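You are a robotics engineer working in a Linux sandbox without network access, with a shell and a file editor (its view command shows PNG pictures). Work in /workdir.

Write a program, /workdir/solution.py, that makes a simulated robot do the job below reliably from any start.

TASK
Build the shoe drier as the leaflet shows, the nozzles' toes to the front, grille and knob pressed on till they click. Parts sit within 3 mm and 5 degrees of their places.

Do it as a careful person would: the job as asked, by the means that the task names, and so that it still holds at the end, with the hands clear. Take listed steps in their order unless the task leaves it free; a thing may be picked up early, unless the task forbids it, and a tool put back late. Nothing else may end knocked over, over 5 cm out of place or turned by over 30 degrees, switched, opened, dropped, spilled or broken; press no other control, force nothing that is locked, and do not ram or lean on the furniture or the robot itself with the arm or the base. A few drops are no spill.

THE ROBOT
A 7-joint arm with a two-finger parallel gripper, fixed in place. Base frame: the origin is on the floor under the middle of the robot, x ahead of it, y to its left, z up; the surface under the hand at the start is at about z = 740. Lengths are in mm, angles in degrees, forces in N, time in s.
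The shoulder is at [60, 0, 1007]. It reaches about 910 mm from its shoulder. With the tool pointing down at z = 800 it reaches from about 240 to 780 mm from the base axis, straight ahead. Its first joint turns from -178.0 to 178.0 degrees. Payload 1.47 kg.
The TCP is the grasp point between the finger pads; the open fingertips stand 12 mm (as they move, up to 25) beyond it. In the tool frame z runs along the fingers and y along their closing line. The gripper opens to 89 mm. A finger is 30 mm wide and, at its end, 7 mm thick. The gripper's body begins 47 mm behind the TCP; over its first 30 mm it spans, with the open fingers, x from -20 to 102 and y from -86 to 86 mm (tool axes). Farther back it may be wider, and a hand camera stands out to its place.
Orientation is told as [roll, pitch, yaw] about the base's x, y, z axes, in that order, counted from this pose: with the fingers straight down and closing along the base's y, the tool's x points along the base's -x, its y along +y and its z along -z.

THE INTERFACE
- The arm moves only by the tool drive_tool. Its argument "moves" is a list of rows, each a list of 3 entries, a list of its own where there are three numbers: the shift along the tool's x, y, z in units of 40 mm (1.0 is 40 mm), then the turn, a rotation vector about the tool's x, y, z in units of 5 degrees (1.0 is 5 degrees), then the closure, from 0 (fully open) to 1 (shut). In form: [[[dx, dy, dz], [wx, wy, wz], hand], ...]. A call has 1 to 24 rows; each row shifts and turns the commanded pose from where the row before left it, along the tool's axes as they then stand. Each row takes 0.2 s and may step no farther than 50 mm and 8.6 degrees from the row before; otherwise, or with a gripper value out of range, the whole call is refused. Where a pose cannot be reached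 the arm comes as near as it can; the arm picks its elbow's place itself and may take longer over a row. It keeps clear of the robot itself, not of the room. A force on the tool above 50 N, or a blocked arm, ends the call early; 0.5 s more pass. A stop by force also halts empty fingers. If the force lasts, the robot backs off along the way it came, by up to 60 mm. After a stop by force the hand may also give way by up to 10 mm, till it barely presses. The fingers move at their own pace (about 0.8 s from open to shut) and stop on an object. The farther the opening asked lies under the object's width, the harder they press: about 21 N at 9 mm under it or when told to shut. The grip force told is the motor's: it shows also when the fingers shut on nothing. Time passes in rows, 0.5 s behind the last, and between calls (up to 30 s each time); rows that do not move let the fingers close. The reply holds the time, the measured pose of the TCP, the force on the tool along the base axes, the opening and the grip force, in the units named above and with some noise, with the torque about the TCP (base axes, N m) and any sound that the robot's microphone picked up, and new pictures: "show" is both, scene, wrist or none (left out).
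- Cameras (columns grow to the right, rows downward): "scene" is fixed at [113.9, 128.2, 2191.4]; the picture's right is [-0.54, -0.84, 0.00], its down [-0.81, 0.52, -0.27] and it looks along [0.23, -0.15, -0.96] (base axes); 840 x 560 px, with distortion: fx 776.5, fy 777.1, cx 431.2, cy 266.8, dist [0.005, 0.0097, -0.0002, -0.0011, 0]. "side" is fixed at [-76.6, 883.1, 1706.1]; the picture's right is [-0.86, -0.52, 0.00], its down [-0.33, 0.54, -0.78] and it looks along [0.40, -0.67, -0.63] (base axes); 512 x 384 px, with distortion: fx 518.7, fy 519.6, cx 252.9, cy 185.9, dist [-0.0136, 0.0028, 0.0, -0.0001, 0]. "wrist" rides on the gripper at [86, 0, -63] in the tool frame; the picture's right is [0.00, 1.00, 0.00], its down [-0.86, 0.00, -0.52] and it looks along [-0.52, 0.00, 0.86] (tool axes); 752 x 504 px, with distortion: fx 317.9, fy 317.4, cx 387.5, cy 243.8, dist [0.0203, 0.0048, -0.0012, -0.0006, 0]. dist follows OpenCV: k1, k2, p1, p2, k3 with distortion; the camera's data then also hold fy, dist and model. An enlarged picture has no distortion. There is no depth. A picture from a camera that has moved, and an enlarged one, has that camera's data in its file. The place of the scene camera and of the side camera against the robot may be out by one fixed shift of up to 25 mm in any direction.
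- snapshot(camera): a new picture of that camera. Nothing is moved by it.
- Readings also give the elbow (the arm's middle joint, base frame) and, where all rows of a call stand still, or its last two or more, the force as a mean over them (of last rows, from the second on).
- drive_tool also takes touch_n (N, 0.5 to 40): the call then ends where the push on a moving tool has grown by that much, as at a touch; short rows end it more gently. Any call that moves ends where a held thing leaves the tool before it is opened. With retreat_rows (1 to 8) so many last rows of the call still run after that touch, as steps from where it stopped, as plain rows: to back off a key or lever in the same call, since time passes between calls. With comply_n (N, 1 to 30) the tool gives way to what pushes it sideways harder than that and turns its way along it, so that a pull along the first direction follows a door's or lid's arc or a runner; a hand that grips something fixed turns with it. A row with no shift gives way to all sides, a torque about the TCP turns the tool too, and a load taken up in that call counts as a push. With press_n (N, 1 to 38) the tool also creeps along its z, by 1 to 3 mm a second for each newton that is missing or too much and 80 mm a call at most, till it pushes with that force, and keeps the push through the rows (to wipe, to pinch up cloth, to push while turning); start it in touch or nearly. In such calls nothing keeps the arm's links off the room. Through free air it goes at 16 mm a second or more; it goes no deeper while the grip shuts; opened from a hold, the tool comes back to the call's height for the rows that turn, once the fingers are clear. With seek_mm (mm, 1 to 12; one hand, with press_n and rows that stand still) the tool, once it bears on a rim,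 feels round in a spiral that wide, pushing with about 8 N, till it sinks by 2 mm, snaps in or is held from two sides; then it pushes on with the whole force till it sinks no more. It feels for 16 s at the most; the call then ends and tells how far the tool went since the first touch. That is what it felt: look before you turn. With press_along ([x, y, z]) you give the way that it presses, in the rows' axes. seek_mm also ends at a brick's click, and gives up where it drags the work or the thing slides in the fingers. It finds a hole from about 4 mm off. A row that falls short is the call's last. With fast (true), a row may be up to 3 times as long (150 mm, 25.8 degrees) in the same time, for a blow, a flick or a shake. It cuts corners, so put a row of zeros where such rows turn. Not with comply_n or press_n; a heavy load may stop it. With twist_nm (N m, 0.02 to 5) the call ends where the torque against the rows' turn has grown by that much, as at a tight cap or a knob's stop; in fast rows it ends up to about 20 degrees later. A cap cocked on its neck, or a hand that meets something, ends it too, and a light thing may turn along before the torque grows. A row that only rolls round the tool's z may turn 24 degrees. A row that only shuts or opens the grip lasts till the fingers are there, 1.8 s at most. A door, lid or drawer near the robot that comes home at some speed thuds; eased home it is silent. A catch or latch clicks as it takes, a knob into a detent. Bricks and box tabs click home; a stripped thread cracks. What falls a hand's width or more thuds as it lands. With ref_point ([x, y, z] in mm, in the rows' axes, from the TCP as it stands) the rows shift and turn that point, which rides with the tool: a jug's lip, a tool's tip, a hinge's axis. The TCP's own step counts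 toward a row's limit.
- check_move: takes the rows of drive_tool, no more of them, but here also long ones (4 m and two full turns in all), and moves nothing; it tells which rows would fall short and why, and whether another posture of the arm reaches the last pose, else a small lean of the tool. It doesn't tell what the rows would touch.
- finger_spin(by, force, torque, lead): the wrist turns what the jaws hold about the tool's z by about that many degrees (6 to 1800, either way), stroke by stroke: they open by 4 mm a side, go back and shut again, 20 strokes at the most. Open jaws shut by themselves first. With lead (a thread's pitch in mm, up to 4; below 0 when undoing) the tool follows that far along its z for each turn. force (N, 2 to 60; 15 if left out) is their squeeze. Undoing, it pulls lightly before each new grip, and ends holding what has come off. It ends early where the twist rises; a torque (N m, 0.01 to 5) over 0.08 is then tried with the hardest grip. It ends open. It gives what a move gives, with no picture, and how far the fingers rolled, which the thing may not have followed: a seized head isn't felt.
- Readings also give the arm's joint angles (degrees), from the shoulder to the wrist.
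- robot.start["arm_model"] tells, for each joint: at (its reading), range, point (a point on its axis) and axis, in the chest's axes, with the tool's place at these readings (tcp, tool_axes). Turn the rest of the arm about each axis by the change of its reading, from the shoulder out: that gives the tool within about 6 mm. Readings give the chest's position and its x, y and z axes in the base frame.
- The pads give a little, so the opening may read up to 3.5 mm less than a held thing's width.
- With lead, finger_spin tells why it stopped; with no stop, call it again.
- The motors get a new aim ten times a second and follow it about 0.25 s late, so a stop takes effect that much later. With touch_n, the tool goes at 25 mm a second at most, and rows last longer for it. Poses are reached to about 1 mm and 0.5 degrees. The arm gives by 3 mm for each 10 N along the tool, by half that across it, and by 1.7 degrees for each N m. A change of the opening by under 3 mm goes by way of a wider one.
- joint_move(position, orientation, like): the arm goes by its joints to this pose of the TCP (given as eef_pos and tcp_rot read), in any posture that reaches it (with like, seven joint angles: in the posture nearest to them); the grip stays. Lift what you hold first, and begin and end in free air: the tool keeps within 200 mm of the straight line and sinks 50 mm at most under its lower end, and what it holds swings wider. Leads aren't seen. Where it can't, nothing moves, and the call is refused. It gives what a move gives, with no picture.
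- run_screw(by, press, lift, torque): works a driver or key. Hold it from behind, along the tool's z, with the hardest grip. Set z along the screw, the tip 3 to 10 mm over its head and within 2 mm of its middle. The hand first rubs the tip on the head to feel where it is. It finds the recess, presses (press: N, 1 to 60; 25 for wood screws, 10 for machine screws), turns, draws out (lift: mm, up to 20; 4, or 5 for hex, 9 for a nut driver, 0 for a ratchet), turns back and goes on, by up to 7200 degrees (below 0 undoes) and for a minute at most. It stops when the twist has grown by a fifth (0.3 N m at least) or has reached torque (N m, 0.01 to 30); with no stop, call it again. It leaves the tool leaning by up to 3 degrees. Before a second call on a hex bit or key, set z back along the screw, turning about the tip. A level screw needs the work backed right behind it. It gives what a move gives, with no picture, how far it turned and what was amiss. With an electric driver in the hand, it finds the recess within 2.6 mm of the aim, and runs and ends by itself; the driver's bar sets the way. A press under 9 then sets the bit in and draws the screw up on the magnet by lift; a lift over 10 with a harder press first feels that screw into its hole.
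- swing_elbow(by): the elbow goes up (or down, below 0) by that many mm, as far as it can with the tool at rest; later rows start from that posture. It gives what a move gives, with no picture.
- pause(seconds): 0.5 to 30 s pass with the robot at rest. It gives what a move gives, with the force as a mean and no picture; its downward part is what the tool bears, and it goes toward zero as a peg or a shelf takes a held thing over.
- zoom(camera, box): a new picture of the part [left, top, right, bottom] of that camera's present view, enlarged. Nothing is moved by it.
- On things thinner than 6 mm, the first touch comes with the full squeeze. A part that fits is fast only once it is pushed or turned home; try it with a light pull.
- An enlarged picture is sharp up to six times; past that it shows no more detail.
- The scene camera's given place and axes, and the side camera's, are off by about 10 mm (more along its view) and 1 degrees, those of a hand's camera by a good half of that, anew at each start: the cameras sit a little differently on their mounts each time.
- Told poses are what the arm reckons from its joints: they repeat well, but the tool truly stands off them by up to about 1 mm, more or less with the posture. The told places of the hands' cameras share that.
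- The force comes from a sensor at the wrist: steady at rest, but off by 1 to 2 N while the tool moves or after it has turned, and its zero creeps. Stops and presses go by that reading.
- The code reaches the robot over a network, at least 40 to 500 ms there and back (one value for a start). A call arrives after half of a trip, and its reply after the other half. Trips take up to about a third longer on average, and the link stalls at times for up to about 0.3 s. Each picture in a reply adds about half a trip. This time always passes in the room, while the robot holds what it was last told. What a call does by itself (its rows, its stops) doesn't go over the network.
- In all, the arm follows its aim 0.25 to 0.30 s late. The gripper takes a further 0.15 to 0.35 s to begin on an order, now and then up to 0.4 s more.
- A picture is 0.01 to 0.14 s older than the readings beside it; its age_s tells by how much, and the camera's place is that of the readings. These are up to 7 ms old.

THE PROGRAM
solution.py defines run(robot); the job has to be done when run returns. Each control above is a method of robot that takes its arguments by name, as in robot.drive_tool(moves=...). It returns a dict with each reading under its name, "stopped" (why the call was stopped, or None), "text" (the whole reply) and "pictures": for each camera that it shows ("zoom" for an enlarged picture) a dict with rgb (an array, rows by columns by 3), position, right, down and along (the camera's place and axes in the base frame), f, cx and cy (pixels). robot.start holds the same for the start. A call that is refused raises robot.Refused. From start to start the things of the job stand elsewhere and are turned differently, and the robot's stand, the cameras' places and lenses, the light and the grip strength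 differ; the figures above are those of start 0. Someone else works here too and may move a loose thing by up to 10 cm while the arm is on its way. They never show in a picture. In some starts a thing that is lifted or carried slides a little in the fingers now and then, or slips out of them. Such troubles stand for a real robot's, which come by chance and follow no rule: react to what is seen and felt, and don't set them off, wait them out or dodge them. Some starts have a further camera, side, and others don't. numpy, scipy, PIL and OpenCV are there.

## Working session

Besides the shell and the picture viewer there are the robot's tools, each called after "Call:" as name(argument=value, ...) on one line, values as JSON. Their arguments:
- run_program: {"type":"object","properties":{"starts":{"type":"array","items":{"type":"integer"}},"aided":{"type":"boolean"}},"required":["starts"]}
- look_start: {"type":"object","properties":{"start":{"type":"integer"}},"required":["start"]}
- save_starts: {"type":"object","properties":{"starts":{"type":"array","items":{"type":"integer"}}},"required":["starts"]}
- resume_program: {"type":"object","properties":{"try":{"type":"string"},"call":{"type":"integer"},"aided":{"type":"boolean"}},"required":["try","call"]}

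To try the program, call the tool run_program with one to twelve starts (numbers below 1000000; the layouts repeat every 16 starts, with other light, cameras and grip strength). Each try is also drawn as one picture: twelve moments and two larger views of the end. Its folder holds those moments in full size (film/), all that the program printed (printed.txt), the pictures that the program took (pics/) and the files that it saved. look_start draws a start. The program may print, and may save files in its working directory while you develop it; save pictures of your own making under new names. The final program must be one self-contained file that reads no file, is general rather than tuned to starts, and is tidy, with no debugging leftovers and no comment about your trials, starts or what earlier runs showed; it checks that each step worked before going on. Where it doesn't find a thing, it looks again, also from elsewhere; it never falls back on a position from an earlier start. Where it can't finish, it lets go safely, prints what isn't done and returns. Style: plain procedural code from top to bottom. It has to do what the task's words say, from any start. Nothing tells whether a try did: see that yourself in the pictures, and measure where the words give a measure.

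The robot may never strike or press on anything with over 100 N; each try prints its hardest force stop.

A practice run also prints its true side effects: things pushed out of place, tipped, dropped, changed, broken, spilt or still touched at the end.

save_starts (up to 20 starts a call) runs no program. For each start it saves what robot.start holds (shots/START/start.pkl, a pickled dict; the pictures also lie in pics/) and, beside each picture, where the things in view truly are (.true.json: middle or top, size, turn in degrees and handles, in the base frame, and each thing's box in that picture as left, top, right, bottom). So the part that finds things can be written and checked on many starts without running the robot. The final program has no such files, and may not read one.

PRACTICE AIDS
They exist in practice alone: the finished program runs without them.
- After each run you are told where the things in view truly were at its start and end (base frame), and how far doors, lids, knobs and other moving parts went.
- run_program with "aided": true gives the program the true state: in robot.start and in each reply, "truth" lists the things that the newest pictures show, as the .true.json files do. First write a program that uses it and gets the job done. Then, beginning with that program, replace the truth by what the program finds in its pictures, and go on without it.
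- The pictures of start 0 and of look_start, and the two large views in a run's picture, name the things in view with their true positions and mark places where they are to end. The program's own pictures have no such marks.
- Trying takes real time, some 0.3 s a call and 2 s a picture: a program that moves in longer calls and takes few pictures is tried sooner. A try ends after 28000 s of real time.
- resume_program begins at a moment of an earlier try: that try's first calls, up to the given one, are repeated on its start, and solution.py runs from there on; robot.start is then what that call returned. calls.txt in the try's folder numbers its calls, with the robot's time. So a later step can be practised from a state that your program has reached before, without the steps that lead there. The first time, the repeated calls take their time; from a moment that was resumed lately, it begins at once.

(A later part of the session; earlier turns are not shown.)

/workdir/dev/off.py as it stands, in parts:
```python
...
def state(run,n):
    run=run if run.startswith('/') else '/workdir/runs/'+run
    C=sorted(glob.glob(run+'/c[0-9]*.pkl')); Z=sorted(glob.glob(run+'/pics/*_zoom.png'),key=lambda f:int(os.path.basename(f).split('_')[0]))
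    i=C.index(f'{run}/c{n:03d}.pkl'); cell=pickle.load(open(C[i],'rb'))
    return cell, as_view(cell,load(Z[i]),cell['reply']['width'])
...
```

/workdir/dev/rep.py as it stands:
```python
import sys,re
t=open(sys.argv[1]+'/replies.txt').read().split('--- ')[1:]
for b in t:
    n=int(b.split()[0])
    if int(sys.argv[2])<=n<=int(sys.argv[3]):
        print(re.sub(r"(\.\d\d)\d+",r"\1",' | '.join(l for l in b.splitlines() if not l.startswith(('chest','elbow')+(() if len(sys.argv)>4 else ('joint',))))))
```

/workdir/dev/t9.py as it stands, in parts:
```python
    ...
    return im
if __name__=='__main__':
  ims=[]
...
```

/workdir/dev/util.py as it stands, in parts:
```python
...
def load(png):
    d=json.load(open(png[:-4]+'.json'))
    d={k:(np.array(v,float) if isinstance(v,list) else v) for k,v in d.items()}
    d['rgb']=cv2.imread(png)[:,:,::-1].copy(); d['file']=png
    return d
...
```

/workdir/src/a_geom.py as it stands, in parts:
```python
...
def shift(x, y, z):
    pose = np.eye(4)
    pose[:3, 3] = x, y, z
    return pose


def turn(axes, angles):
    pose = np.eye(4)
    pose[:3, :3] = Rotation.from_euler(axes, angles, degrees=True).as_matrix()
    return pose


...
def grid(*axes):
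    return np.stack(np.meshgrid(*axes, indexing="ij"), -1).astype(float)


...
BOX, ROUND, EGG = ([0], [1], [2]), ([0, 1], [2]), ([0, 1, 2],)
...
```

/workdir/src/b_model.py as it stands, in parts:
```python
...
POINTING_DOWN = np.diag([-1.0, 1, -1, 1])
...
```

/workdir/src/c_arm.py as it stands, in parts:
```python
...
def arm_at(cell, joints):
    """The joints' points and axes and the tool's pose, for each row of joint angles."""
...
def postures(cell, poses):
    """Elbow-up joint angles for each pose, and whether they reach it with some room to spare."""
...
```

Call:
run_program(starts=[48,34,35,20,23,27,31,17])

```text
start 48: the program ran to its end; ended at 1227 s after 623 calls; force stops 0; side effects: none; picture: runs/013_start48/film.png
truly, at the start (base frame, mm): drip collar middle [733.0, 285.0, 756.0], turned 9.0 degrees; air tube middle [575.0, 411.0, 757.0], turned -1.0 degrees; nozzle middle [450.0, -275.0, 784.0], turned -90.0 degrees; drip collar middle [418.0, 317.0, 758.0], turned -79.0 degrees; air tube middle [505.0, 394.0, 782.0], turned -96.0 degrees; nozzle middle [450.0, -385.0, 784.0], turned -90.0 degrees; drip collar middle [666.0, 383.0, 753.0], turned -148.0 degrees; air tube middle [602.0, 203.0, 792.0], turned 100.0 degrees; riser tube middle [710.0, -290.0, 782.0], turned -137.0 degrees; nozzle middle [565.0, -275.0, 784.0], turned -90.0 degrees; drip collar middle [522.0, 177.0, 758.0], turned -14.0 degrees; air tube middle [417.0, 244.0, 792.0], turned 149.0 degrees; riser tube middle [440.0, -483.0, 772.0], turned 128.0 degrees; nozzle middle [565.0, -385.0, 784.0], turned -90.0 degrees; charcoal cartridge middle [358.0, -288.0, 762.0], turned -28.0 degrees; charcoal cartridge middle [456.0, -102.0, 772.0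], turned 51.0 degrees
truly, at the end (base frame, mm): drip collar middle [557.0, 60.0, 803.0], turned -124.0 degrees; air tube middle [557.0, 60.0, 845.0], turned -62.0 degrees; nozzle middle [545.0, -158.0, 906.0], turned -90.0 degrees; drip collar middle [648.0, 60.0, 803.0], turned -139.0 degrees; air tube middle [647.0, 61.0, 845.0], turned -141.0 degrees; nozzle middle [587.0, 220.0, 769.0], turned -135.0 degrees; drip collar middle [557.0, -160.0, 803.0], turned -107.0 degrees; air tube middle [557.0, -159.0, 845.0], turned 63.0 degrees; riser tube middle [646.0, -159.0, 905.0], turned -121.0 degrees; nozzle middle [545.0, 62.0, 906.0], turned -94.0 degrees; drip collar middle [648.0, -160.0, 803.0], turned -90.0 degrees; air tube middle [647.0, -160.0, 845.0], turned 104.0 degrees; riser tube middle [647.0, 61.0, 905.0], turned 173.0 degrees; nozzle middle [636.0, 61.0, 956.0], turned -90.0 degrees; charcoal cartridge middle [566.0, -96.0, 817.0], turned -13.0 degrees; charcoal cartridge middle [566.0, -5.0, 817.0], turned 66.0 degrees
Not done, still to be fitted: nozzle

start 34: the program ran to its end; ended at 796 s after 458 calls; force stops 0; side effects: none; picture: runs/013_start34/film.png
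truly, at the start (base frame, mm): drip collar middle [474.0, 485.0, 758.0], turned -168.0 degrees; air tube middle [735.0, 315.0, 792.0], turned -158.0 degrees; nozzle middle [479.0, -113.0, 783.0], turned 152.0 degrees; drip collar middle [622.0, 550.0, 748.0], turned -143.0 degrees; air tube middle [552.0, 296.0, 792.0], turned 80.0 degrees; nozzle middle [500.0, -235.0, 784.0], turned -90.0 degrees; drip collar middle [725.0, 480.0, 758.0], turned -115.0 degrees; air tube middle [655.0, 296.0, 792.0], turned -91.0 degrees; riser tube middle [722.0, -149.0, 782.0], turned -21.0 degrees; nozzle middle [572.0, -143.0, 769.0], turned 153.0 degrees; drip collar middle [553.0, 392.0, 758.0], turned 160.0 degrees; air tube middle [429.0, 359.0, 792.0], turned 158.0 degrees; riser tube middle [458.0, -303.0, 782.0], turned -57.0 degrees; nozzle middle [615.0, -235.0, 784.0], turned -90.0 degrees; charcoal cartridge middle [769.0, 89.0, 772.0], turned -95.0 degrees; charcoal cartridge middle [454.0, 0.0, 772.0], turned -33.0 degrees
truly, at the end (base frame, mm): drip collar middle [698.0, 211.0, 803.0], turned 162.0 degrees; air tube middle [607.0, -10.0, 845.0], turned 167.0 degrees; nozzle middle [684.0, 210.0, 956.0], turned -90.0 degrees; drip collar middle [607.0, 210.0, 803.0], turned 111.0 degrees; air tube middle [698.0, -10.0, 845.0], turned 50.0 degrees; nozzle middle [596.0, -10.0, 906.0], turned -90.0 degrees; drip collar middle [606.0, -10.0, 803.0], turned -55.0 degrees; air tube middle [607.0, 211.0, 845.0], turned -107.0 degrees; riser tube middle [696.0, 211.0, 905.0], turned 9.0 degrees; nozzle middle [686.0, -9.0, 956.0], turned -91.0 degrees; drip collar middle [698.0, -10.0, 803.0], turned 99.0 degrees; air tube middle [697.0, 211.0, 845.0], turned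 127.0 degrees; riser tube middle [697.0, -9.0, 905.0], turned -27.0 degrees; nozzle middle [596.0, 211.0, 906.0], turned -90.0 degrees; charcoal cartridge middle [616.0, 54.0, 817.0], turned -96.0 degrees; charcoal cartridge middle [617.0, 146.0, 817.0], turned -17.0 degrees
The shoe drier is built.

start 35: the program ran to its end; ended at 827 s after 419 calls; force stops 0; side effects: none; picture: runs/013_start35/film.png
truly, at the start (base frame, mm): drip collar middle [329.0, 401.0, 758.0], turned -158.0 degrees; air tube middle [372.0, 506.0, 782.0], turned 157.0 degrees; nozzle middle [400.0, -175.0, 784.0], turned -90.0 degrees; drip collar middle [363.0, 319.0, 758.0], turned 169.0 degrees; air tube middle [610.0, 243.0, 792.0], turned -5.0 degrees; nozzle middle [386.0, -268.0, 783.0], turned 117.0 degrees; drip collar middle [420.0, 421.0, 758.0], turned 58.0 degrees; air tube middle [469.0, 497.0, 782.0], turned -122.0 degrees; riser tube middle [612.0, -192.0, 782.0], turned -2.0 degrees; nozzle middle [515.0, -175.0, 784.0], turned -90.0 degrees; drip collar middle [589.0, 500.0, 748.0], turned 171.0 degrees; air tube middle [627.0, 382.0, 792.0], turned -168.0 degrees; riser tube middle [388.0, -430.0, 758.0], turned 176.0 degrees; nozzle middle [515.0, -285.0, 784.0], turned -90.0 degrees; charcoal cartridge middle [532.0, -224.0, 772.0], turned -156.0 degrees; charcoal cartridge middle [336.0, 151.0, 772.0], turned -178.0 degrees
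truly, at the end (base frame, mm): drip collar middle [598.0, -60.0, 803.0], turned 151.0 degrees; air tube middle [597.0, 160.0, 845.0], turned 113.0 degrees; nozzle middle [496.0, -60.0, 906.0], turned -89.0 degrees; drip collar middle [598.0, 161.0, 803.0], turned 139.0 degrees; air tube middle [508.0, -60.0, 845.0], turned -35.0 degrees; nozzle middle [584.0, -59.0, 956.0], turned -89.0 degrees; drip collar middle [507.0, 160.0, 803.0], turned 118.0 degrees; air tube middle [508.0, 160.0, 845.0], turned -151.0 degrees; riser tube middle [596.0, 160.0, 905.0], turned 28.0 degrees; nozzle middle [496.0, 161.0, 906.0], turned -90.0 degrees; drip collar middle [506.0, -60.0, 803.0], turned 126.0 degrees; air tube middle [597.0, -59.0, 845.0], turned 162.0 degrees; riser tube middle [596.0, -59.0, 905.0], turned -148.0 degrees; nozzle middle [585.0, 160.0, 956.0], turned -90.0 degrees; charcoal cartridge middle [516.0, 4.0, 817.0], turned -80.0 degrees; charcoal cartridge middle [516.0, 97.0, 817.0], turned 167.0 degrees
The shoe drier is built.

start 20: the program ran to its end; ended at 756 s after 435 calls; force stops 0; side effects: none; picture: runs/013_start20/film.png
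truly, at the start (base frame, mm): drip collar middle [41.0, 443.0, 758.0], turned -134.0 degrees; air tube middle [197.0, 766.0, 758.0], turned -139.0 degrees; nozzle middle [477.0, 88.0, 784.0], turned -45.0 degrees; drip collar middle [59.0, 611.0, 748.0], turned -53.0 degrees; air tube middle [112.0, 415.0, 792.0], turned -133.0 degrees; nozzle middle [555.0, 11.0, 784.0], turned -45.0 degrees; drip collar middle [-18.0, 494.0, 755.0], turned -74.0 degrees; air tube middle [292.0, 639.0, 792.0], turned 121.0 degrees; riser tube middle [619.0, 216.0, 782.0], turned 16.0 degrees; nozzle middle [559.0, 170.0, 784.0], turned -45.0 degrees; drip collar middle [204.0, 518.0, 758.0], turned -136.0 degrees; air tube middle [308.0, 511.0, 792.0], turned 151.0 degrees; riser tube middle [609.0, -32.0, 782.0], turned -13.0 degrees; nozzle middle [636.0, 92.0, 784.0], turned -45.0 degrees; charcoal cartridge middle [410.0, 139.0, 772.0], turned 64.0 degrees; charcoal cartridge middle [457.0, 158.0, 772.0], turned 35.0 degrees
truly, at the end (base frame, mm): drip collar middle [536.0, 309.0, 803.0], turned 165.0 degrees; air tube middle [380.0, 464.0, 845.0], turned -135.0 degrees; nozzle middle [465.0, 237.0, 906.0], turned -44.0 degrees; drip collar middle [472.0, 245.0, 803.0], turned 157.0 degrees; air tube middle [316.0, 401.0, 845.0], turned -163.0 degrees; nozzle middle [528.0, 301.0, 956.0], turned -45.0 degrees; drip collar middle [316.0, 402.0, 803.0], turned 180.0 degrees; air tube middle [536.0, 308.0, 845.0], turned 76.0 degrees; riser tube middle [536.0, 309.0, 905.0], turned 30.0 degrees; nozzle middle [308.0, 393.0, 906.0], turned -46.0 degrees; drip collar middle [379.0, 465.0, 803.0], turned -121.0 degrees; air tube middle [472.0, 246.0, 845.0], turned 75.0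 degrees; riser tube middle [380.0, 464.0, 905.0], turned 46.0 degrees; nozzle middle [372.0, 457.0, 956.0], turned -46.0 degrees; charcoal cartridge middle [368.0, 363.0, 817.0], turned 93.0 degrees; charcoal cartridge middle [433.0, 297.0, 817.0], turned 20.0 degrees
The shoe drier is built.

start 23: the program ran to its end; ended at 701 s after 418 calls; force stops 0; side effects: none; picture: runs/013_start23/film.png
truly, at the start (base frame, mm): drip collar middle [454.0, 503.0, 748.0], turned -114.0 degrees; air tube middle [568.0, 483.0, 782.0], turned 58.0 degrees; nozzle middle [500.0, -175.0, 784.0], turned -90.0 degrees; drip collar middle [744.0, 266.0, 758.0], turned -114.0 degrees; air tube middle [633.0, 349.0, 792.0], turned 5.0 degrees; nozzle middle [485.0, -276.0, 784.0], turned 124.0 degrees; drip collar middle [565.0, 410.0, 758.0], turned -90.0 degrees; air tube middle [476.0, 246.0, 792.0], turned -151.0 degrees; riser tube middle [839.0, -293.0, 758.0], turned 80.0 degrees; nozzle middle [615.0, -175.0, 784.0], turned -90.0 degrees; drip collar middle [730.0, 421.0, 758.0], turned 8.0 degrees; air tube middle [662.0, 486.0, 782.0], turned 106.0 degrees; riser tube middle [609.0, -343.0, 782.0], turned -91.0 degrees; nozzle middle [615.0, -285.0, 784.0], turned -90.0 degrees; charcoal cartridge middle [614.0, 267.0, 772.0], turned -6.0 degrees; charcoal cartridge middle [444.0, 49.0, 772.0], turned 109.0 degrees
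truly, at the end (base frame, mm): drip collar middle [697.0, 160.0, 803.0], turned -174.0 degrees; air tube middle [607.0, 161.0, 845.0], turned 28.0 degrees; nozzle middle [597.0, -60.0, 906.0], turned -91.0 degrees; drip collar middle [608.0, 160.0, 803.0], turned -84.0 degrees; air tube middle [698.0, -60.0, 845.0], turned -25.0 degrees; nozzle middle [687.0, -60.0, 956.0], turned -90.0 degrees; drip collar middle [698.0, -60.0, 803.0], turned 165.0 degrees; air tube middle [697.0, 161.0, 845.0], turned -166.0 degrees; riser tube middle [698.0, -60.0, 905.0], turned 50.0 degrees; nozzle middle [596.0, 161.0, 906.0], turned -89.0 degrees; drip collar middle [607.0, -59.0, 803.0], turned -7.0 degrees; air tube middle [608.0, -60.0, 845.0], turned 61.0 degrees; riser tube middle [697.0, 162.0, 905.0], turned -1.0 degrees; nozzle middle [685.0, 161.0, 956.0], turned -91.0 degrees; charcoal cartridge middle [616.0, 96.0, 817.0], turned -21.0 degrees; charcoal cartridge middle [616.0, 5.0, 817.0], turned 107.0 degrees
The shoe drier is built.

start 27: the program ran to its end; ended at 784 s after 438 calls; force stops 0; side effects: none; picture: runs/013_start27/film.png
truly, at the start (base frame, mm): drip collar middle [448.0, 487.0, 748.0], turned -22.0 degrees; air tube middle [438.0, 344.0, 792.0], turned -174.0 degrees; nozzle middle [400.0, -175.0, 784.0], turned -90.0 degrees; drip collar middle [353.0, 384.0, 758.0], turned -54.0 degrees; air tube middle [359.0, 530.0, 757.0], turned 176.0 degrees; nozzle middle [400.0, -285.0, 784.0], turned -90.0 degrees; drip collar middle [351.0, 241.0, 758.0], turned -102.0 degrees; air tube middle [554.0, 339.0, 792.0], turned -180.0 degrees; riser tube middle [399.0, -100.0, 782.0], turned -159.0 degrees; nozzle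 middle [498.0, -180.0, 783.0], turned 129.0 degrees; drip collar middle [623.0, 390.0, 758.0], turned -158.0 degrees; air tube middle [545.0, 522.0, 758.0], turned 177.0 degrees; riser tube middle [660.0, -334.0, 782.0], turned 145.0 degrees; nozzle middle [515.0, -285.0, 784.0], turned -90.0 degrees; charcoal cartridge middle [315.0, -18.0, 762.0], turned -49.0 degrees; charcoal cartridge middle [711.0, -201.0, 762.0], turned 86.0 degrees
truly, at the end (base frame, mm): drip collar middle [507.0, -59.0, 803.0], turned -63.0 degrees; air tube middle [508.0, -60.0, 845.0], turned 133.0 degrees; nozzle middle [495.0, 160.0, 906.0], turned -90.0 degrees; drip collar middle [597.0, -60.0, 803.0], turned -129.0 degrees; air tube middle [597.0, -60.0, 845.0], turned 165.0 degrees; nozzle middle [586.0, 160.0, 956.0], turned -90.0 degrees; drip collar middle [507.0, 161.0, 803.0], turned -58.0 degrees; air tube middle [507.0, 160.0, 845.0], turned 165.0 degrees; riser tube middle [598.0, -60.0, 905.0], turned -143.0 degrees; nozzle middle [586.0, -60.0, 956.0], turned -89.0 degrees; drip collar middle [597.0, 161.0, 803.0], turned -143.0 degrees; air tube middle [596.0, 160.0, 845.0], turned 30.0 degrees; riser tube middle [597.0, 161.0, 905.0], turned -170.0 degrees; nozzle middle [496.0, -60.0, 906.0], turned -90.0 degrees; charcoal cartridge middle [517.0, 4.0, 817.0], turned -49.0 degrees; charcoal cartridge middle [516.0, 96.0, 817.0], turned 116.0 degrees
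The shoe drier is built.

start 31: the program ran to its end; ended at 711 s after 405 calls; force stops 0; side effects: none; picture: runs/013_start31/film.png
truly, at the start (base frame, mm): drip collar middle [432.0, 444.0, 758.0], turned 24.0 degrees; air tube middle [716.0, 510.0, 757.0], turned -4.0 degrees; nozzle middle [450.0, -175.0, 784.0], turned -90.0 degrees; drip collar middle [624.0, 376.0, 758.0], turned -2.0 degrees; air tube middle [555.0, 307.0, 792.0], turned -171.0 degrees; nozzle middle [450.0, -285.0, 784.0], turned -90.0 degrees; drip collar middle [745.0, 321.0, 754.0], turned 84.0 degrees; air tube middle [461.0, 338.0, 792.0], turned 96.0 degrees; riser tube middle [707.0, -197.0, 782.0], turned -119.0 degrees; nozzle middle [565.0, -175.0, 784.0], turned -90.0 degrees; drip collar middle [526.0, 415.0, 758.0], turned 18.0 degrees; air tube middle [633.0, 307.0, 792.0], turned 116.0 degrees; riser tube middle [703.0, -264.0, 782.0], turned 125.0 degrees; nozzle middle [565.0, -285.0, 784.0], turned -90.0 degrees; charcoal cartridge middle [383.0, -291.0, 772.0], turned 44.0 degrees; charcoal cartridge middle [407.0, -129.0, 772.0], turned -9.0 degrees
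truly, at the end (base frame, mm): drip collar middle [648.0, -59.0, 803.0], turned -62.0 degrees; air tube middle [646.0, 160.0, 845.0], turned -44.0 degrees; nozzle middle [544.0, -60.0, 906.0], turned -90.0 degrees; drip collar middle [557.0, 160.0, 803.0], turned -107.0 degrees; air tube middle [558.0, 161.0, 845.0], turned 174.0 degrees; nozzle middle [635.0, -60.0, 956.0], turned -91.0 degrees; drip collar middle [558.0, -60.0, 803.0], turned 114.0 degrees; air tube middle [557.0, -60.0, 845.0], turned 47.0 degrees; riser tube middle [646.0, -60.0, 905.0], turned -104.0 degrees; nozzle middle [546.0, 161.0, 906.0], turned -90.0 degrees; drip collar middle [648.0, 161.0, 803.0], turned 18.0 degrees; air tube middle [647.0, -60.0, 845.0], turned 85.0 degrees; riser tube middle [647.0, 161.0, 905.0], turned -161.0 degrees; nozzle middle [636.0, 161.0, 956.0], turned -91.0 degrees; charcoal cartridge middle [566.0, 5.0, 817.0], turned 44.0 degrees; charcoal cartridge middle [566.0, 96.0, 817.0], turned 51.0 degrees
The shoe drier is built.

start 17: the program ran to its end; ended at 666 s after 386 calls; force stops 0; side effects: none; picture: runs/013_start17/film.png
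truly, at the start (base frame, mm): drip collar middle [430.0, 537.0, 748.0], turned -139.0 degrees; air tube middle [587.0, 504.0, 792.0], turned 149.0 degrees; nozzle middle [350.0, -125.0, 784.0], turned -90.0 degrees; drip collar middle [298.0, 443.0, 758.0], turned 67.0 degrees; air tube middle [313.0, 371.0, 792.0], turned -3.0 degrees; nozzle middle [350.0, -235.0, 784.0], turned -90.0 degrees; drip collar middle [572.0, 434.0, 758.0], turned -2.0 degrees; air tube middle [406.0, 433.0, 792.0], turned -33.0 degrees; riser tube middle [463.0, -326.0, 772.0], turned -169.0 degrees; nozzle middle [465.0, -125.0, 784.0], turned -90.0 degrees; drip collar middle [646.0, 396.0, 754.0], turned 13.0 degrees; air tube middle [345.0, 531.0, 782.0], turned -103.0 degrees; riser tube middle [589.0, -105.0, 782.0], turned -89.0 degrees; nozzle middle [465.0, -235.0, 784.0], turned -90.0 degrees; charcoal cartridge middle [281.0, -134.0, 772.0], turned -170.0 degrees; charcoal cartridge middle [285.0, -175.0, 772.0], turned 27.0 degrees
truly, at the end (base frame, mm): drip collar middle [458.0, -10.0, 803.0], turned 101.0 degrees; air tube middle [458.0, -10.0, 845.0], turned 120.0 degrees; nozzle middle [446.0, -10.0, 906.0], turned -90.0 degrees; drip collar middle [547.0, 211.0, 803.0], turned 7.0 degrees; air tube middle [548.0, -10.0, 845.0], turned -63.0 degrees; nozzle middle [537.0, -9.0, 956.0], turned -91.0 degrees; drip collar middle [547.0, -9.0, 803.0], turned -142.0 degrees; air tube middle [457.0, 210.0, 845.0], turned -49.0 degrees; riser tube middle [548.0, -9.0, 905.0], turned -124.0 degrees; nozzle middle [445.0, 210.0, 906.0], turned -90.0 degrees; drip collar middle [456.0, 210.0, 803.0], turned -114.0 degrees; air tube middle [547.0, 211.0, 845.0], turned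 -134.0 degrees; riser tube middle [547.0, 210.0, 905.0], turned -44.0 degrees; nozzle middle [535.0, 210.0, 956.0], turned -90.0 degrees; charcoal cartridge middle [466.0, 54.0, 817.0], turned -155.0 degrees; charcoal cartridge middle [466.0, 146.0, 817.0], turned 132.0 degrees
The shoe drier is built.
```

```bash
cd /workdir && cat > dev/sum.sh <<'E'
#!/bin/sh
for d in /workdir/runs/$1*; do echo "== $(basename $d): $(head -c 300 $d/printed.txt | tr '\n' ' ')"; grep -E "FAILED|GONE|NO |STOPPED|ROUND|SURVEY.*'|sought|pressed|pop|thud|crack|END" $d/log.txt | cut -c1-${2:-130} | head -${3:-24}; done
E
sh dev/sum.sh 013
```

```text
== 013_start17: The shoe drier is built. 
386  666.0 END cpu 74.88
== 013_start20: The shoe drier is built. 
 57  120.0 STOPPED stopped in row 8: it sank and bears again, or is held from two sides; the commanded pose is now the measured on
 57  120.0 sought -1.11
 72  143.3 NO TOOL
 72  143.3 FAILED
 90  172.4 ROUND 3 {}
 94  178.4 FAILED
101  186.9 ROUND 3 {}
435  756.0 END cpu 88.90
== 013_start23: The shoe drier is built. 
 75  133.2 SOUND [heard: pop]
 80  141.5 pressed [ 0.06  0.16 -0.29] [-0.70 0.00 1.20] True
418  701.3 END cpu 79.28
== 013_start27: The shoe drier is built. 
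 57  122.2 STOPPED stopped in row 8: it sank and bears again, or is held from two sides; the commanded pose is now the measured on
 57  122.2 sought -0.07
 71  144.0 STOPPED stopped in row 9: the held thing left the tool; the commanded pose is now the measured one
 71  144.0 SOUND [heard: thud]
 71  144.0 FAILED
 80  156.9 ROUND 3 {}
145  270.6 FAILED
152  281.3 GONE knob [384.77  32.52 750.45] 0.00 s026.jpg
152  281.3 ROUND 3 {}
438  783.8 END cpu 99.57
== 013_start31: The shoe drier is built. 
191  351.8 FAILED
198  361.9 ROUND 3 {}
405  711.2 END cpu 97.70
== 013_start34: The shoe drier is built. 
 77  152.5 FAILED
 84  161.2 GONE grille [486.57 181.47 749.93] 0.01 s011.jpg
 84  161.2 ROUND 3 {}
458  795.9 END cpu 117.64
== 013_start35: The shoe drier is built. 
 61  129.0 GONE grille [387.29 130.07 750.41] 0.42 s008.jpg
 61  129.0 FAILED
 68  139.6 ROUND 3 {}
330  655.9 STOPPED stopped in row 8: it sank and bears again, or is held from two sides; the commanded pose is now the measured on
330  655.9 sought 0.43
336  666.4 pressed [0.15 0.71 0.3 ] [-0.10 0.20 1.60] True
419  827.3 END cpu 73.58
== 013_start48: Not done, still to be fitted: nozzle 
 63  140.6 FAILED
 70  150.4 GONE grille [437.97  29.99 750.06] 0.10 s007.jpg
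 70  150.4 ROUND 3 {}
181  356.9 FAILED
188  366.4 ROUND 3 {}
191  373.2 FAILED
197  380.6 ROUND 2 {}
200  388.7 FAILED
207  399.0 ROUND 3 {}
210  407.4 FAILED
217  417.3 ROUND 3 {}
220  423.2 FAILED
227  432.4 ROUND 3 {}
248  476.0 FAILED
255  485.3 ROUND 3 {}
258  492.9 FAILED
265  503.5 ROUND 3 {}
294  560.4 FAILED
309  585.7 ROUND 3 {}
482  896.3 STOPPED stopped in row 12: the held thing left the tool; the commanded pose is now the measured one
482  896.3 SOUND [heard: thud]
482  896.3 FAILED
491  912.2 ROUND 3 {}
503  946.0 FAILED
```

```bash
cd /workdir && cat > dev/lg.sh <<'E'
#!/bin/sh
awk -v a=$2 -v b=$3 '$1>=a && $1<=b' /workdir/runs/$1/log.txt | grep -v "fit .* False False \[\|fit .* False True \[" | cut -c1-${4:-175}
E
sh dev/lg.sh 013_start48 170 310; sh dev/lg.sh 013_start48 415 700
```

```text
170  331.9 grip collar [0.92 0.89] [-0.    0.19 -0.2 ] [ 0.47 -0.4   0.1 ] s034.jpg
172  336.1 grip collar [0.94 0.91] [ 0.03 -0.05 -0.05] [ 0.18 -0.03  0.01] s035.jpg
173  336.1 seat base 0.99 76 [ 0.62 -0.46  0.46] [ 0.08 -0.17 -0.06] s036.jpg
175  344.0 lowered [ 0.8   0.25 -0.21] [-1.10 -0.30 5.30] False
178  347.7 see collar 0.86 [ 0.49 -0.05 -0.  ] 0.01 s037.jpg
178  347.7 LEFT 6 0.49 0.01
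178  347.7 PLAN 7 collar [666.41 381.8  745.71] 3.55 12.00 False
181  356.9 FAILED
188  366.4 ROUND 3 {}
188  366.4 PLAN 7 collar [730.45 285.47 748.67] 3.61 24.00 False
191  373.2 FAILED
197  380.6 ROUND 2 {}
197  380.6 PLAN 7 collar [666.41 381.8  745.71] 3.65 24.00 False
200  388.7 FAILED
207  399.0 ROUND 3 {}
207  399.0 PLAN 7 collar [666.41 381.8  745.71] 4.60 12.00 False
210  407.4 FAILED
217  417.3 ROUND 3 {}
217  417.3 PLAN 7 collar [666.41 381.8  745.71] 4.69 24.00 False
220  423.2 FAILED
227  432.4 ROUND 3 {}
227  432.4 PLAN 7 collar [730.45 285.47 748.67] 5.31 35.00 False
231  442.3 see collar 0.97 [ 0.51 -0.21  0.  ] 0.27 s038.jpg
235  449.3 closed 52.80 54.00 [-0.05  0.31 -0.12] [-0.12 -0.05  0.18] [0.30 0.00 0.80] 27.50
237  451.3 grip collar [0.95 0.89] [-0.27  0.21 -0.36] [-0.02 -0.43  0.04] s039.jpg
239  457.0 grip collar [0.92 0.89] [ 0.28 -0.   -0.27] [0.08 0.07 0.13] s040.jpg
240  457.0 seat base 0.95 139 [-0.28 -1.33  0.32] [-0.18 -0.16  0.03] s041.jpg
242  465.3 lowered [-0.01  0.04 -0.01] [0.20 0.10 0.30] True
245  468.4 see collar 0.95 [ 0.5  -0.33 -0.  ] 0.01 s042.jpg
245  468.4 LEFT 7 0.60 0.01
245  468.4 PLAN 8 collar [666.41 381.8  745.71] 5.60 12.00 False
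248  476.0 FAILED
255  485.3 ROUND 3 {}
255  485.3 PLAN 8 collar [666.41 381.8  745.71] 5.60 24.00 False
258  492.9 FAILED
265  503.5 ROUND 3 {}
265  503.5 PLAN 8 collar [666.41 381.8  745.71] 5.60 35.00 False
269  510.1 see collar 0.97 [ 0.57 -0.32  0.  ] 0.59 s043.jpg
273  516.7 closed 54.10 54.00 [-0.18  0.3   0.38] [ 0.12  0.11 -0.2 ] [0.40 -0.30 0.60] 27.90
275  518.6 grip collar [0.99 0.96] [ 0.69  0.24 -0.23] [-0.02  0.59 -0.15] s044.jpg
277  524.2 grip collar [0.99 0.96] [ 0.13 -0.01 -0.06] [-0.3   0.57 -0.02] s045.jpg
278  524.2 seat base 1.00 108 [ 0.39 -0.95 -0.13] [ 0.09 -0.16 -0.04] s046.jpg
280  532.4 lowered [ 0.23 -0.45  0.73] [-0.10 0.20 0.40] True
283  535.7 see collar 1.00 [-0.18 -0.7   0.  ] 0.01 s047.jpg
283  535.7 LEFT 8 0.72 0.01
283  535.7 PLAN 9 air tube [576.94 453.58 758.06] 7.49 45.00 False
287  546.8 see air tube 0.97 [ 0.2  -0.43 -0.  ] 0.31 s048.jpg
291  553.8 closed 35.30 36.00 [-0.22 -0.12  1.  ] [ 0.24  0.07 -0.12] [-0.10 0.00 0.30] 27.80
293  555.7 grip air tube [0.95 0.92] [ 0.38 -0.26  0.19] [ 0.56  0.44 -0.22] s049.jpg
294  560.4 FAILED
297  565.4 grip air tube [0.96 0.95] [-3.9   0.63  3.38] [-0.09 -4.53  0.44] s050.jpg
299  570.0 lowered [-0.23  0.39  0.32] [-0.30 0.30 0.70] True
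302  573.2 see air tube 0.99 [0.1  0.25 0.  ] 0.00 s051.jpg
309  585.7 ROUND 3 {}
309  585.7 PLAN 9 air tube [506.04 395.05 740.06] 0.00 0.00 False
417  779.6 see riser 1.00 [-0.18  0.16  0.  ] 0.00 s081.jpg
417  779.6 LEFT 14 0.24 0.00
417  779.6 PLAN 15 nozzle [ 576.77 -274.96  750.06] 0.07 0.00 False
421  787.0 see nozzle 0.96 [ 0.23 -0.59  0.  ] 0.00 s082.jpg
425  793.9 closed 35.60 36 [ 0.01  0.09 -0.63] [ 0.3  -0.1   0.14] [-0.50 -0.30 0.20] 27.60
427  796.0 grip nozzle [0.85 0.81] [-0.12  0.14  0.39] [-0.06  0.17 -0.29] s083.jpg
429  800.6 grip nozzle [0.89 0.86] [ 0.12  0.02 -0.09] [ 0.39 -0.13  0.15] s084.jpg
430  800.6 seat air tube 0.87 153 [0.24 0.76 0.02] [-0.11  0.03 -0.  ] s085.jpg
432  807.5 lowered [-1.24  0.07 -1.14] [-0.50 -0.50 3.90] False
435  811.2 see nozzle 0.98 [-0.34 -0.54 -0.  ] 0.00 s086.jpg
435  811.2 LEFT 15 0.64 0.03
435  811.2 PLAN 16 nozzle [ 461.93 -275.1   750.06] 0.12 0.00 False
439  819.6 see nozzle 0.95 [-0.17 -0.9   0.  ] 0.00 s087.jpg
443  827.1 closed 35.60 36 [ 0.43 -0.08  0.5 ] [ 0.2 -0.4  0.1] [-0.10 0.40 0.40] 27.60
445  829.2 grip nozzle [0.91 0.88] [-0.45  0.21  0.47] [-0.28 -0.85 -0.23] s088.jpg
447  832.3 grip nozzle [0.78 0.75 0.71 0.72 0.42 0.45 0.73] [ 0.06  0.01 -0.01] [-0.09  0.14 -0.17] s089.jpg
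448  832.3 seat air tube 0.84 154 [-0.3  -0.49 -0.12] [ 0.19 -0.02  0.  ] s090.jpg
450  839.1 lowered [ 0.39 -0.05 -0.6 ] [-0.40 -0.20 3.40] False
453  842.4 see nozzle 0.94 [ 1.12  0.55 -0.  ] 0.00 s091.jpg
453  842.4 LEFT 16 1.25 0.67
453  842.4 PLAN 17 nozzle [ 577.26 -384.03  750.06] 0.12 0.00 False
457  849.8 see nozzle 0.98 [-0.45 -1.66  0.  ] 0.00 s092.jpg
461  856.5 closed 35.60 36 [ 0.1  -0.84  1.47] [-0.1   0.1  -0.27] [0.50 0.30 0.70] 27.90
463  858.5 grip nozzle [0.86 0.83] [-0.01  0.39  0.39] [-0.32  0.67 -0.47] s093.jpg
465  863.6 grip nozzle [0.79 0.75 0.78 0.76 0.76 0.59 0.76] [-0.1   0.03  0.34] [ 0.12  0.48 -0.05] s094.jpg
466  863.6 seat riser 0.92 106 [-0.77 -0.5  -0.16] [ 0.02 -0.    0.  ] s095.jpg
468  870.4 lowered [-0.15 -0.56 -1.49] [-0.10 0.10 2.70] False
471  873.7 see nozzle 0.94 [ 1.05  0.01 -0.  ] 0.00 s096.jpg
471  873.7 LEFT 17 1.05 0.27
471  873.7 PLAN 18 nozzle [ 462.31 -384.46  750.06] 0.18 0.00 False
475  883.0 see nozzle 0.96 [-0.52 -1.45  0.  ] 0.00 s097.jpg
479  889.9 closed 35.60 36 [-0.03 -0.35  0.67] [ 0.3   0.   -0.25] [0.10 0.00 0.50] 26.30
481  892.0 grip nozzle [0.87 0.85] [0.06 0.25 0.19] [-0.21 -0.14  0.39] s098.jpg
482  896.3 STOPPED stopped in row 12: the held thing left the tool; the commanded pose is now the measured one
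482  896.3 SOUND [heard: thud]
482  896.3 FAILED
491  912.2 fit nozzle False 0.61 True False [ 632.08 -306.87  768.05] [-0.94  0.33  0.08]
491  912.2 ROUND 3 {}
491  912.2 PLAN 18 nozzle [ 664.16 -318.23  765.49] 14.01 49.03 True
495  928.8 see nozzle 0.69 [1.1  0.36 0.  ] 1.94 s099.jpg
499  936.1 closed 72.90 76 [0.35 0.4  0.18] [ 0.09  0.02 -0.15] [0.40 0.40 -0.20] 28.10
501  938.0 grip nozzle [0.66 0.51 0.47 0.53 0.55 0.40 0.58] [0.2  0.46 1.16] [-0.51 -1.96  0.29] s100.jpg
503  946.0 FAILED
507  953.2 grip nozzle [0.59 0.58 0.51 0.57 0.56 0.30 0.53] [-0.14  0.17  0.19] [-0.31  0.32 -0.02] s101.jpg
508  955.8 lowered [ 3.16  0.94 15.28] [-0.10 0.30 -0.40] False
520  979.1 fit nozzle False 0.58 True False [569.67 183.78 768.06] [-1.    0.07  0.  ]
520  979.1 ROUND 3 {}
520  979.1 PLAN 18 nozzle [603.7  181.25 768.06] 12.00 49.03 True
524  998.4 see nozzle 0.68 [-0.13 -0.63 -0.01] 3.45 s102.jpg
528 1006.0 closed 71.90 76 [-0.17 -0.24 -0.03] [-0.28  0.03  0.34] [0.30 -0.30 0.10] 22.20
530 1008.1 grip nozzle [0.72 0.77 0.70 0.75 0.75 0.76 0.73] [-1.36  1.26  2.68] [-0.2  -3.43  0.04] s103.jpg
531 1013.8 FAILED
535 1021.5 grip nozzle [0.76 0.73 0.64 0.70 0.70 0.42 0.36] [-0.32  0.07  0.11] [-0.3  -0.62 -0.14] s104.jpg
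536 1024.3 STOPPED stopped in row 7: the arm was blocked (forearm on something outside); the commanded pose is now the measured one
536 1024.3 lowered [ 7.06  0.42 36.45] [0.10 0.10 -0.50] True
547 1045.7 fit nozzle False 0.62 True False [619.98   5.05 818.26] [-0.9  -0.44 -0.03]
547 1045.7 ROUND 3 {}
547 1045.7 NO PLAN 18
554 1064.0 ROUND 3 {'nozzle': 1}
575 1106.0 fit nozzle False 0.60 True False [474.49 256.81 767.55] [-1.   -0.01  0.04]
575 1106.0 SURVEY 10 {}
575 1106.0 PLAN 18 nozzle [508.59 257.32 766.13] 11.16 40.58 True
579 1129.1 see nozzle 0.70 [ 0.83 -0.06  0.  ] 0.70 s105.jpg
583 1136.7 closed 71.90 76 [ 0.23 -0.2   0.66] [ 0.11  0.07 -0.2 ] [0.10 0.20 0.10] 21.40
585 1138.8 grip nozzle [0.74 0.70 0.50 0.50 0.66 0.28 0.32] [-0.08  1.13  1.19] [ 0.62 -2.3   0.3 ] s106.jpg
586 1143.4 FAILED
600 1166.8 fit nozzle False 0.57 True False [468.68 255.88 768.43] [-0.99  0.09  0.12]
600 1166.8 ROUND 3 {}
600 1166.8 PLAN 18 nozzle [502.43 252.75 764.43] 13.97 57.87 True
605 1184.2 see nozzle 0.91 [-0.66  0.11  3.79] 8.97 s107.jpg
609 1192.0 closed 71.90 76 [ 0.44 -0.08 -0.39] [-0.03  0.3   0.17] [-0.20 0.00 0.10] 22.30
611 1194.2 grip nozzle [0.93 0.92] [-0.18 -0.15  0.61] [0.17 2.04 0.21] s108.jpg
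613 1202.6 STOPPED stopped in row 9: the held thing left the tool; the commanded pose is now the measured one
613 1202.6 FAILED
622 1215.3 fit nozzle False 0.52 True False [593.29 230.06 768.75] [ 0.86 -0.51  0.01]
622 1215.3 ROUND 3 {}
623 1226.5 END cpu 190.25
```

```bash
cd /workdir && for r in "179 181" "191 191" "200 200" "292 296" "502 508" "531 536" "586 590"; do python dev/rep.py runs/013_start48 $r j | sed 's/ | torque[^|]*|/ |/; s/| gripper_force[^|]*//; s/| joints allow[^|]*//' | grep -v zoom | cut -c1-420; done
```

```text
179 drive_tool rows=17 {} | time: 354.1 | eef_pos: [629.7, 363.5, 974.0] | tcp_rot: [0.2, 30.9, -150.0] | force: [0.8, 0.0, 1.1] | width: 88.4 | joint angles: [165.9, -33.4, -123.4, 98.2, -48.5, 37.6, 33.1] 
181 drive_tool rows=13 {} | time: 356.9 | eef_pos: [638.2, 371.3, 975.0] | tcp_rot: [7.0, 9.3, -124.2] | force: [1.4, 0.5, 0.8] | width: 66.3 | joint angles: [175.3, -66.9, -90.3, 64.6, -76.7, 90.8, 5.7] | out of reach, approached as far as the arm can: row 7 (row 7: joint 1 at its end (1 is at the shoulder); short by 5.0 mm and 6.0 degrees) 
191 drive_tool rows=9 {} | time: 373.2 | eef_pos: [729.4, 275.8, 852.9] | tcp_rot: [-4.9, 4.8, -168.7] | force: [0.2, -0.6, 0.1] | width: 66.3 | joint angles: [175.5, -81.3, -91.4, 46.4, -81.0, 88.3, 30.6] | out of reach, approached as far as the arm can: row 8 (row 8: joint 1 at its end (1 is at the shoulder); short by 14.0 mm and 0.0 degrees) 
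200 drive_tool rows=21 {} | time: 388.7 | eef_pos: [672.4, 383.4, 913.8] | tcp_rot: [-14.4, -1.9, 135.8] | force: [0.1, -0.5, 0.8] | width: 66.3 | joint angles: [175.5, -76.0, -90.2, 60.8, -78.6, 82.2, 101.5] | out of reach, approached as far as the arm can: row 13 (row 13: joint 1 at its end (1 is at the shoulder); short by 5.0 mm and 6.0 degrees) 
292 drive_tool rows=6 {} | time: 555.7 | eef_pos: [577.9, 370.0, 836.9] | tcp_rot: [-2.3, 44.9, -92.8] | force: [0.1, 0.1, -0.3] | width: 35.3 | joint angles: [143.9, -95.5, -91.7, 101.7, -72.7, 49.7, -31.2] 
294 drive_tool rows=22 {} | time: 560.4 | eef_pos: [629.2, 126.3, 995.0] | tcp_rot: [-8.3, -30.0, -92.1] | force: [-1.6, 1.8, -1.9] | width: 34.6 | joint angles: [175.4, -66.8, -89.2, 47.8, -90.8, 132.9, -49.0] | out of reach, approached as far as the arm can: row 16 (row 16: joint 1 at its end (1 is at the shoulder); short by 16.0 mm and 4.0 degrees) 
295 drive_tool rows=3 {} | time: 561.3 | eef_pos: [629.1, 125.2, 999.0] | tcp_rot: [-8.2, -29.9, -92.2] | force: [-1.1, 1.6, -2.0] | width: 34.6 | joint angles: [175.4, -66.5, -89.1, 47.5, -90.8, 133.0, -49.3] | out of reach, approached as far as the arm can: row 1 (row 1: joint 1 at its end (1 is at the shoulder); short by 3.0 mm and 0.0 degrees) 
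296 drive_tool rows=16 {} | time: 565.4 | eef_pos: [462.4, 141.4, 868.0] | tcp_rot: [1.2, -45.2, 179.3] | force: [-1.9, -0.2, -3.4] | width: 34.6 | joint angles: [144.9, -87.7, -83.4, 83.1, -49.4, 124.1, 63.1] 
502 drive_tool rows=24 {} | time: 944.7 | eef_pos: [590.7, 132.7, 1077.2] | tcp_rot: [-10.0, -9.2, -82.4] | force: [-1.3, 2.1, -0.7] | width: 72.9 | joint angles: [160.2, -51.9, -92.3, 56.4, -58.2, 121.8, -56.3] 
503 drive_tool rows=16 {} | time: 946.0 | eef_pos: [559.3, 184.2, 1091.6] | tcp_rot: [-15.0, -19.9, -67.9] | force: [-1.5, 3.4, -0.4] | width: 72.9 | joint angles: [175.4, -52.3, -92.6, 51.6, -69.9, 133.1, -64.0] | out of reach, approached as far as the arm can: row 3 (row 3: joint 1 at its end (1 is at the shoulder); short by 17.0 mm and 4.0 degrees) 
504 drive_tool rows=3 {} | time: 947.0 | eef_pos: [559.0, 182.8, 1093.7] | tcp_rot: [-15.0, -19.9, -68.0] | force: [-1.2, 2.8, -0.2] | width: 72.9 | joint angles: [175.5, -52.1, -92.7, 51.2, -69.9, 133.3, -64.2] | out of reach, approached as far as the arm can: row 1 (row 1: joint 1 at its end (1 is at the shoulder); short by 5.0 mm and 0.0 degrees) 
505 drive_tool rows=11 {} | time: 948.2 | eef_pos: [555.7, 190.7, 1081.1] | tcp_rot: [-15.3, -20.9, -67.4] | force: [-1.3, 3.2, -0.1] | width: 72.9 | joint angles: [174.9, -52.8, -92.5, 54.4, -69.5, 132.4, -62.1] | out of reach, approached as far as the arm can: row 2 (row 2: joint 1 at its end (1 is at the shoulder); short by 19.0 mm and 2.0 degrees) 
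506 drive_tool rows=21 {} | time: 953.2 | eef_pos: [631.3, 311.7, 815.9] | tcp_rot: [-0.3, 46.7, -131.8] | force: [0.0, 0.1, 0.1] | width: 72.9 | joint angles: [137.0, -89.2, -100.4, 109.8, -115.3, 36.9, 31.4] 
508 drive_tool rows=6 {'touch_n': 8} | time: 955.8 | eef_pos: [635.5, 312.7, 797.6] | tcp_rot: [0.5, 47.4, -131.8] | force: [-0.1, 0.3, -0.4] | width: 72.9 | joint angles: [137.9, -91.1, -102.1, 108.2, -119.3, 35.6, 33.0] | the forearm leant on something, up to 23 N
531 drive_tool rows=24 {} | time: 1013.8 | eef_pos: [482.7, 285.3, 867.4] | tcp_rot: [-13.9, -32.2, -58.3] | force: [-0.8, 3.7, 0.2] | width: 71.9 | joint angles: [175.4, -71.0, -92.7, 88.9, -79.8, 121.5, -36.5] | out of reach, approached as far as the arm can: row 20 (row 20: joint 1 at its end (1 is at the shoulder); short by 3.0 mm and 2.0 degrees) 
532 drive_tool rows=3 {} | time: 1015.2 | eef_pos: [483.5, 284.6, 882.2] | tcp_rot: [-13.7, -32.1, -58.5] | force: [-1.2, 3.6, 0.0] | width: 71.9 | joint angles: [175.3, -72.1, -89.5, 88.2, -81.2, 124.6, -36.8] 
533 drive_tool rows=16 {} | time: 1016.3 | eef_pos: [483.4, 283.8, 890.6] | tcp_rot: [-13.7, -32.1, -58.9] | force: [-1.2, 3.7, 0.1] | width: 71.9 | joint angles: [175.4, -71.4, -89.2, 87.5, -80.5, 125.2, -36.8] | out of reach, approached as far as the arm can: row 1 (row 1: joint 1 at its end (1 is at the shoulder); short by 17.0 mm and 0.0 degrees) 
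534 drive_tool rows=22 {} | time: 1021.5 | eef_pos: [633.2, 312.9, 820.5] | tcp_rot: [-0.3, 48.6, -132.5] | force: [-0.1, 0.3, 0.5] | width: 71.9 | joint angles: [135.4, -97.9, -95.8, 111.0, -120.7, 42.4, 29.2] | the forearm leant on something, up to 8 N
536 drive_tool rows=7 {'touch_n': 8} | time: 1024.3 | eef_pos: [638.7, 313.0, 819.6] | tcp_rot: [1.7, 50.8, -131.1] | force: [0.1, 0.1, -0.5] | width: 71.9 | joint angles: [135.8, -95.8, -98.0, 109.9, -123.4, 38.1, 31.7] | the forearm leant on something, up to 58 N | hardest press of base, trunk or arm so far: 57 N | stops so far: 1 | stopped in row 7: the arm was blocked (forearm on something outside); the commanded
586 drive_tool rows=22 {} | time: 1143.4 | eef_pos: [506.1, 327.7, 877.8] | tcp_rot: [-13.0, -16.1, -104.8] | force: [-1.7, 0.9, -2.0] | width: 71.9 | joint angles: [175.3, -74.1, -91.2, 70.3, -63.5, 111.7, -4.9] | out of reach, approached as far as the arm can: row 16 (row 16: joint 1 at its end (1 is at the shoulder); short by 16.0 mm and 6.0 degrees) | hardest press of base, trunk or arm so far: 57 N | stops so fa
587 drive_tool rows=3 {} | time: 1144.5 | eef_pos: [507.2, 326.1, 885.6] | tcp_rot: [-12.9, -16.0, -105.4] | force: [-2.0, 1.1, -1.8] | width: 71.9 | joint angles: [175.3, -71.5, -93.7, 70.0, -60.5, 110.5, -5.4] | out of reach, approached as far as the arm can: row 2 (row 2: joint 1 at its end (1 is at the shoulder); short by 5.0 mm and 0.0 degrees) | hardest press of base, trunk or arm so far: 57 N | stops so far: 1
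588 drive_tool rows=10 {} | time: 1145.6 | eef_pos: [507.7, 324.6, 893.5] | tcp_rot: [-12.9, -16.0, -105.4] | force: [-2.2, 1.0, -1.8] | width: 71.9 | joint angles: [175.4, -70.8, -93.4, 69.4, -60.1, 111.2, -5.6] | out of reach, approached as far as the arm can: row 1 (row 1: joint 1 at its end (1 is at the shoulder); short by 17.0 mm and 0.0 degrees) | hardest press of base, trunk or arm so far: 57 N | stops so far:
589 drive_tool rows=24 {} | time: 1146.7 | eef_pos: [508.8, 323.1, 901.7] | tcp_rot: [-12.9, -16.0, -106.0] | force: [-1.9, 1.0, -1.7] | width: 71.9 | joint angles: [175.4, -70.2, -93.1, 68.6, -59.6, 111.9, -5.5] | out of reach, approached as far as the arm can: row 1 (row 1: joint 1 at its end (1 is at the shoulder); short by 8.0 mm and 0.0 degrees) | hardest press of base, trunk or arm so far: 57 N | stops so far: 
590 drive_tool rows=10 {} | time: 1149.4 | eef_pos: [484.0, 280.9, 879.3] | tcp_rot: [-0.3, -0.1, -149.6] | force: [-1.6, 0.4, -2.2] | width: 71.9 | joint angles: [145.4, -63.5, -88.5, 110.4, -64.2, 82.2, 44.0] | hardest press of base, trunk or arm so far: 57 N | stops so far: 1
```

View /workdir/runs/013_start48/film.png

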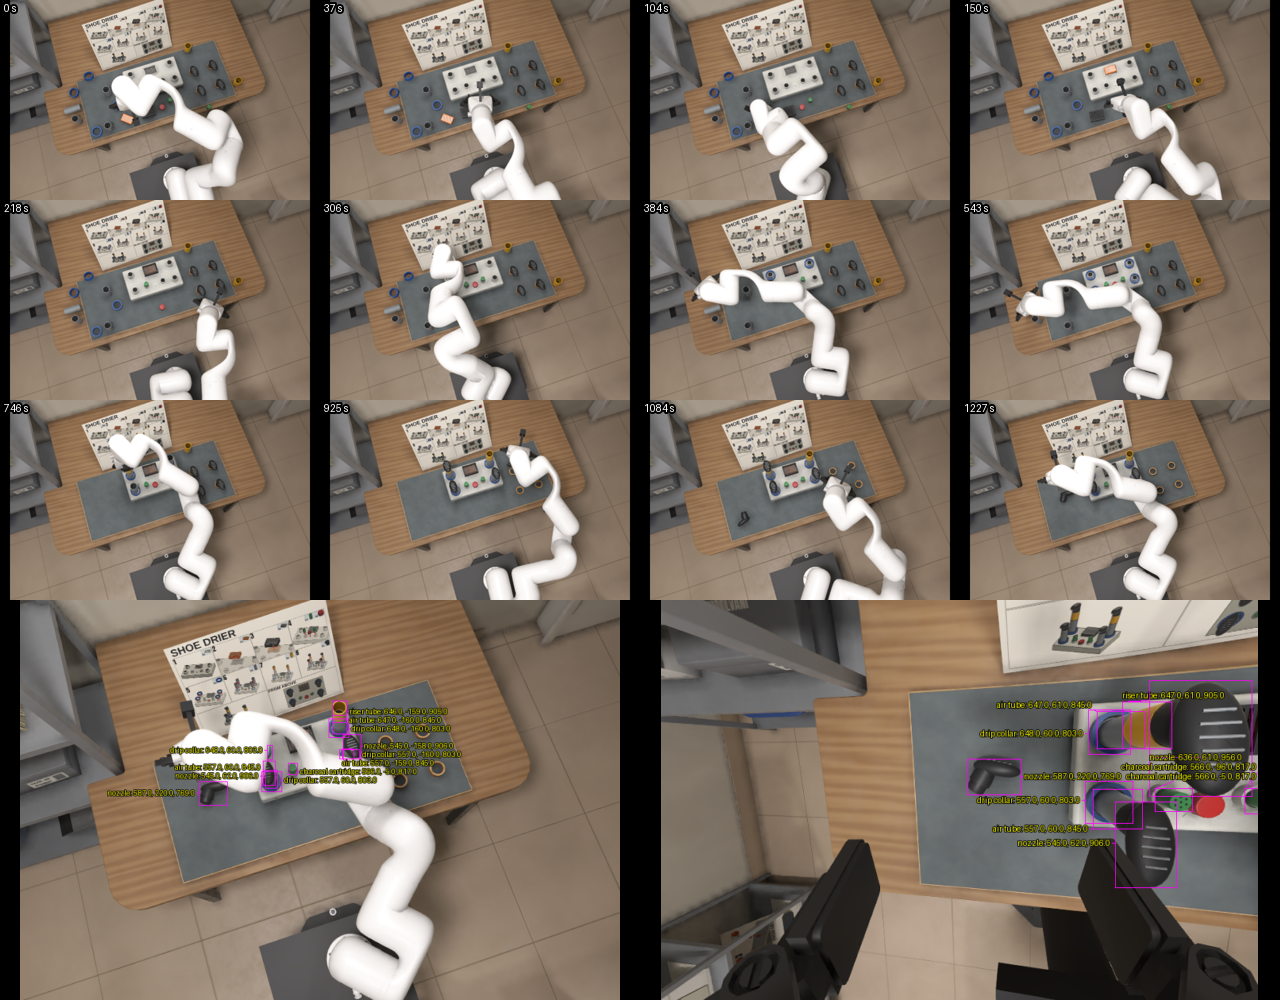

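```bash
cd /workdir/dev && cat > t16.py <<'E'
from off import *
import re
def replies(run):
    out=[]
    for b in open(run+'/replies.txt').read().split('--- ')[1:]:
        d={'n':int(b.split()[0]),'name':b.split()[1],'text':b}
        for l in b.splitlines()[1:]:
            m=re.match(r'([a-z_ ]+): ([\[\-\d].*)$',l)
            if m:
                try: d[m[1]]=json.loads(m[2])
                except: pass
        if 'eef_pos' in d: out.append(d)
    return out
if __name__=='__main__':
  import matplotlib; matplotlib.use('Agg'); import matplotlib.pyplot as P
  runs=sorted(glob.glob('/workdir/runs/'+sys.argv[1]+'*')); f,ax=P.subplots(len(runs),1,figsize=(16,1.5*len(runs)))
  for a,run in zip(ax,runs):
    R=replies(run); cell=pickle.load(open(sorted(glob.glob(run+'/c[0-9]*.pkl'))[-1],'rb'))
    T=[shift(*r['eef_pos'])@turn('xyz',r['tcp_rot'])@POINTING_DOWN for r in R]; J=np.array([r['joint angles'] for r in R]); Q,ok=postures(cell,T)
    e=norm(arm_at(cell,J)[0][:,3]-arm_at(cell,Q)[0][:,3],axis=1); n=[r['n'] for r in R]
    a.plot(n,J[:,2],'r',n,Q[:,2],'m:',n,J[:,1],'g',n,e,'k'); a.set_ylabel(run[-7:]); a.set_ylim(-150,250); a.grid()
  P.tight_layout(); P.savefig('o1.png')
E
python t16.py 013 || echo fail
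```

```text
failTraceback (most recent call last):
  File "/workdir/dev/t16.py", line 15, in <module>
    import matplotlib; matplotlib.use('Agg'); import matplotlib.pyplot as P
    ^^^^^^^^^^^^^^^^^
ModuleNotFoundError: No module named 'matplotlib'
```

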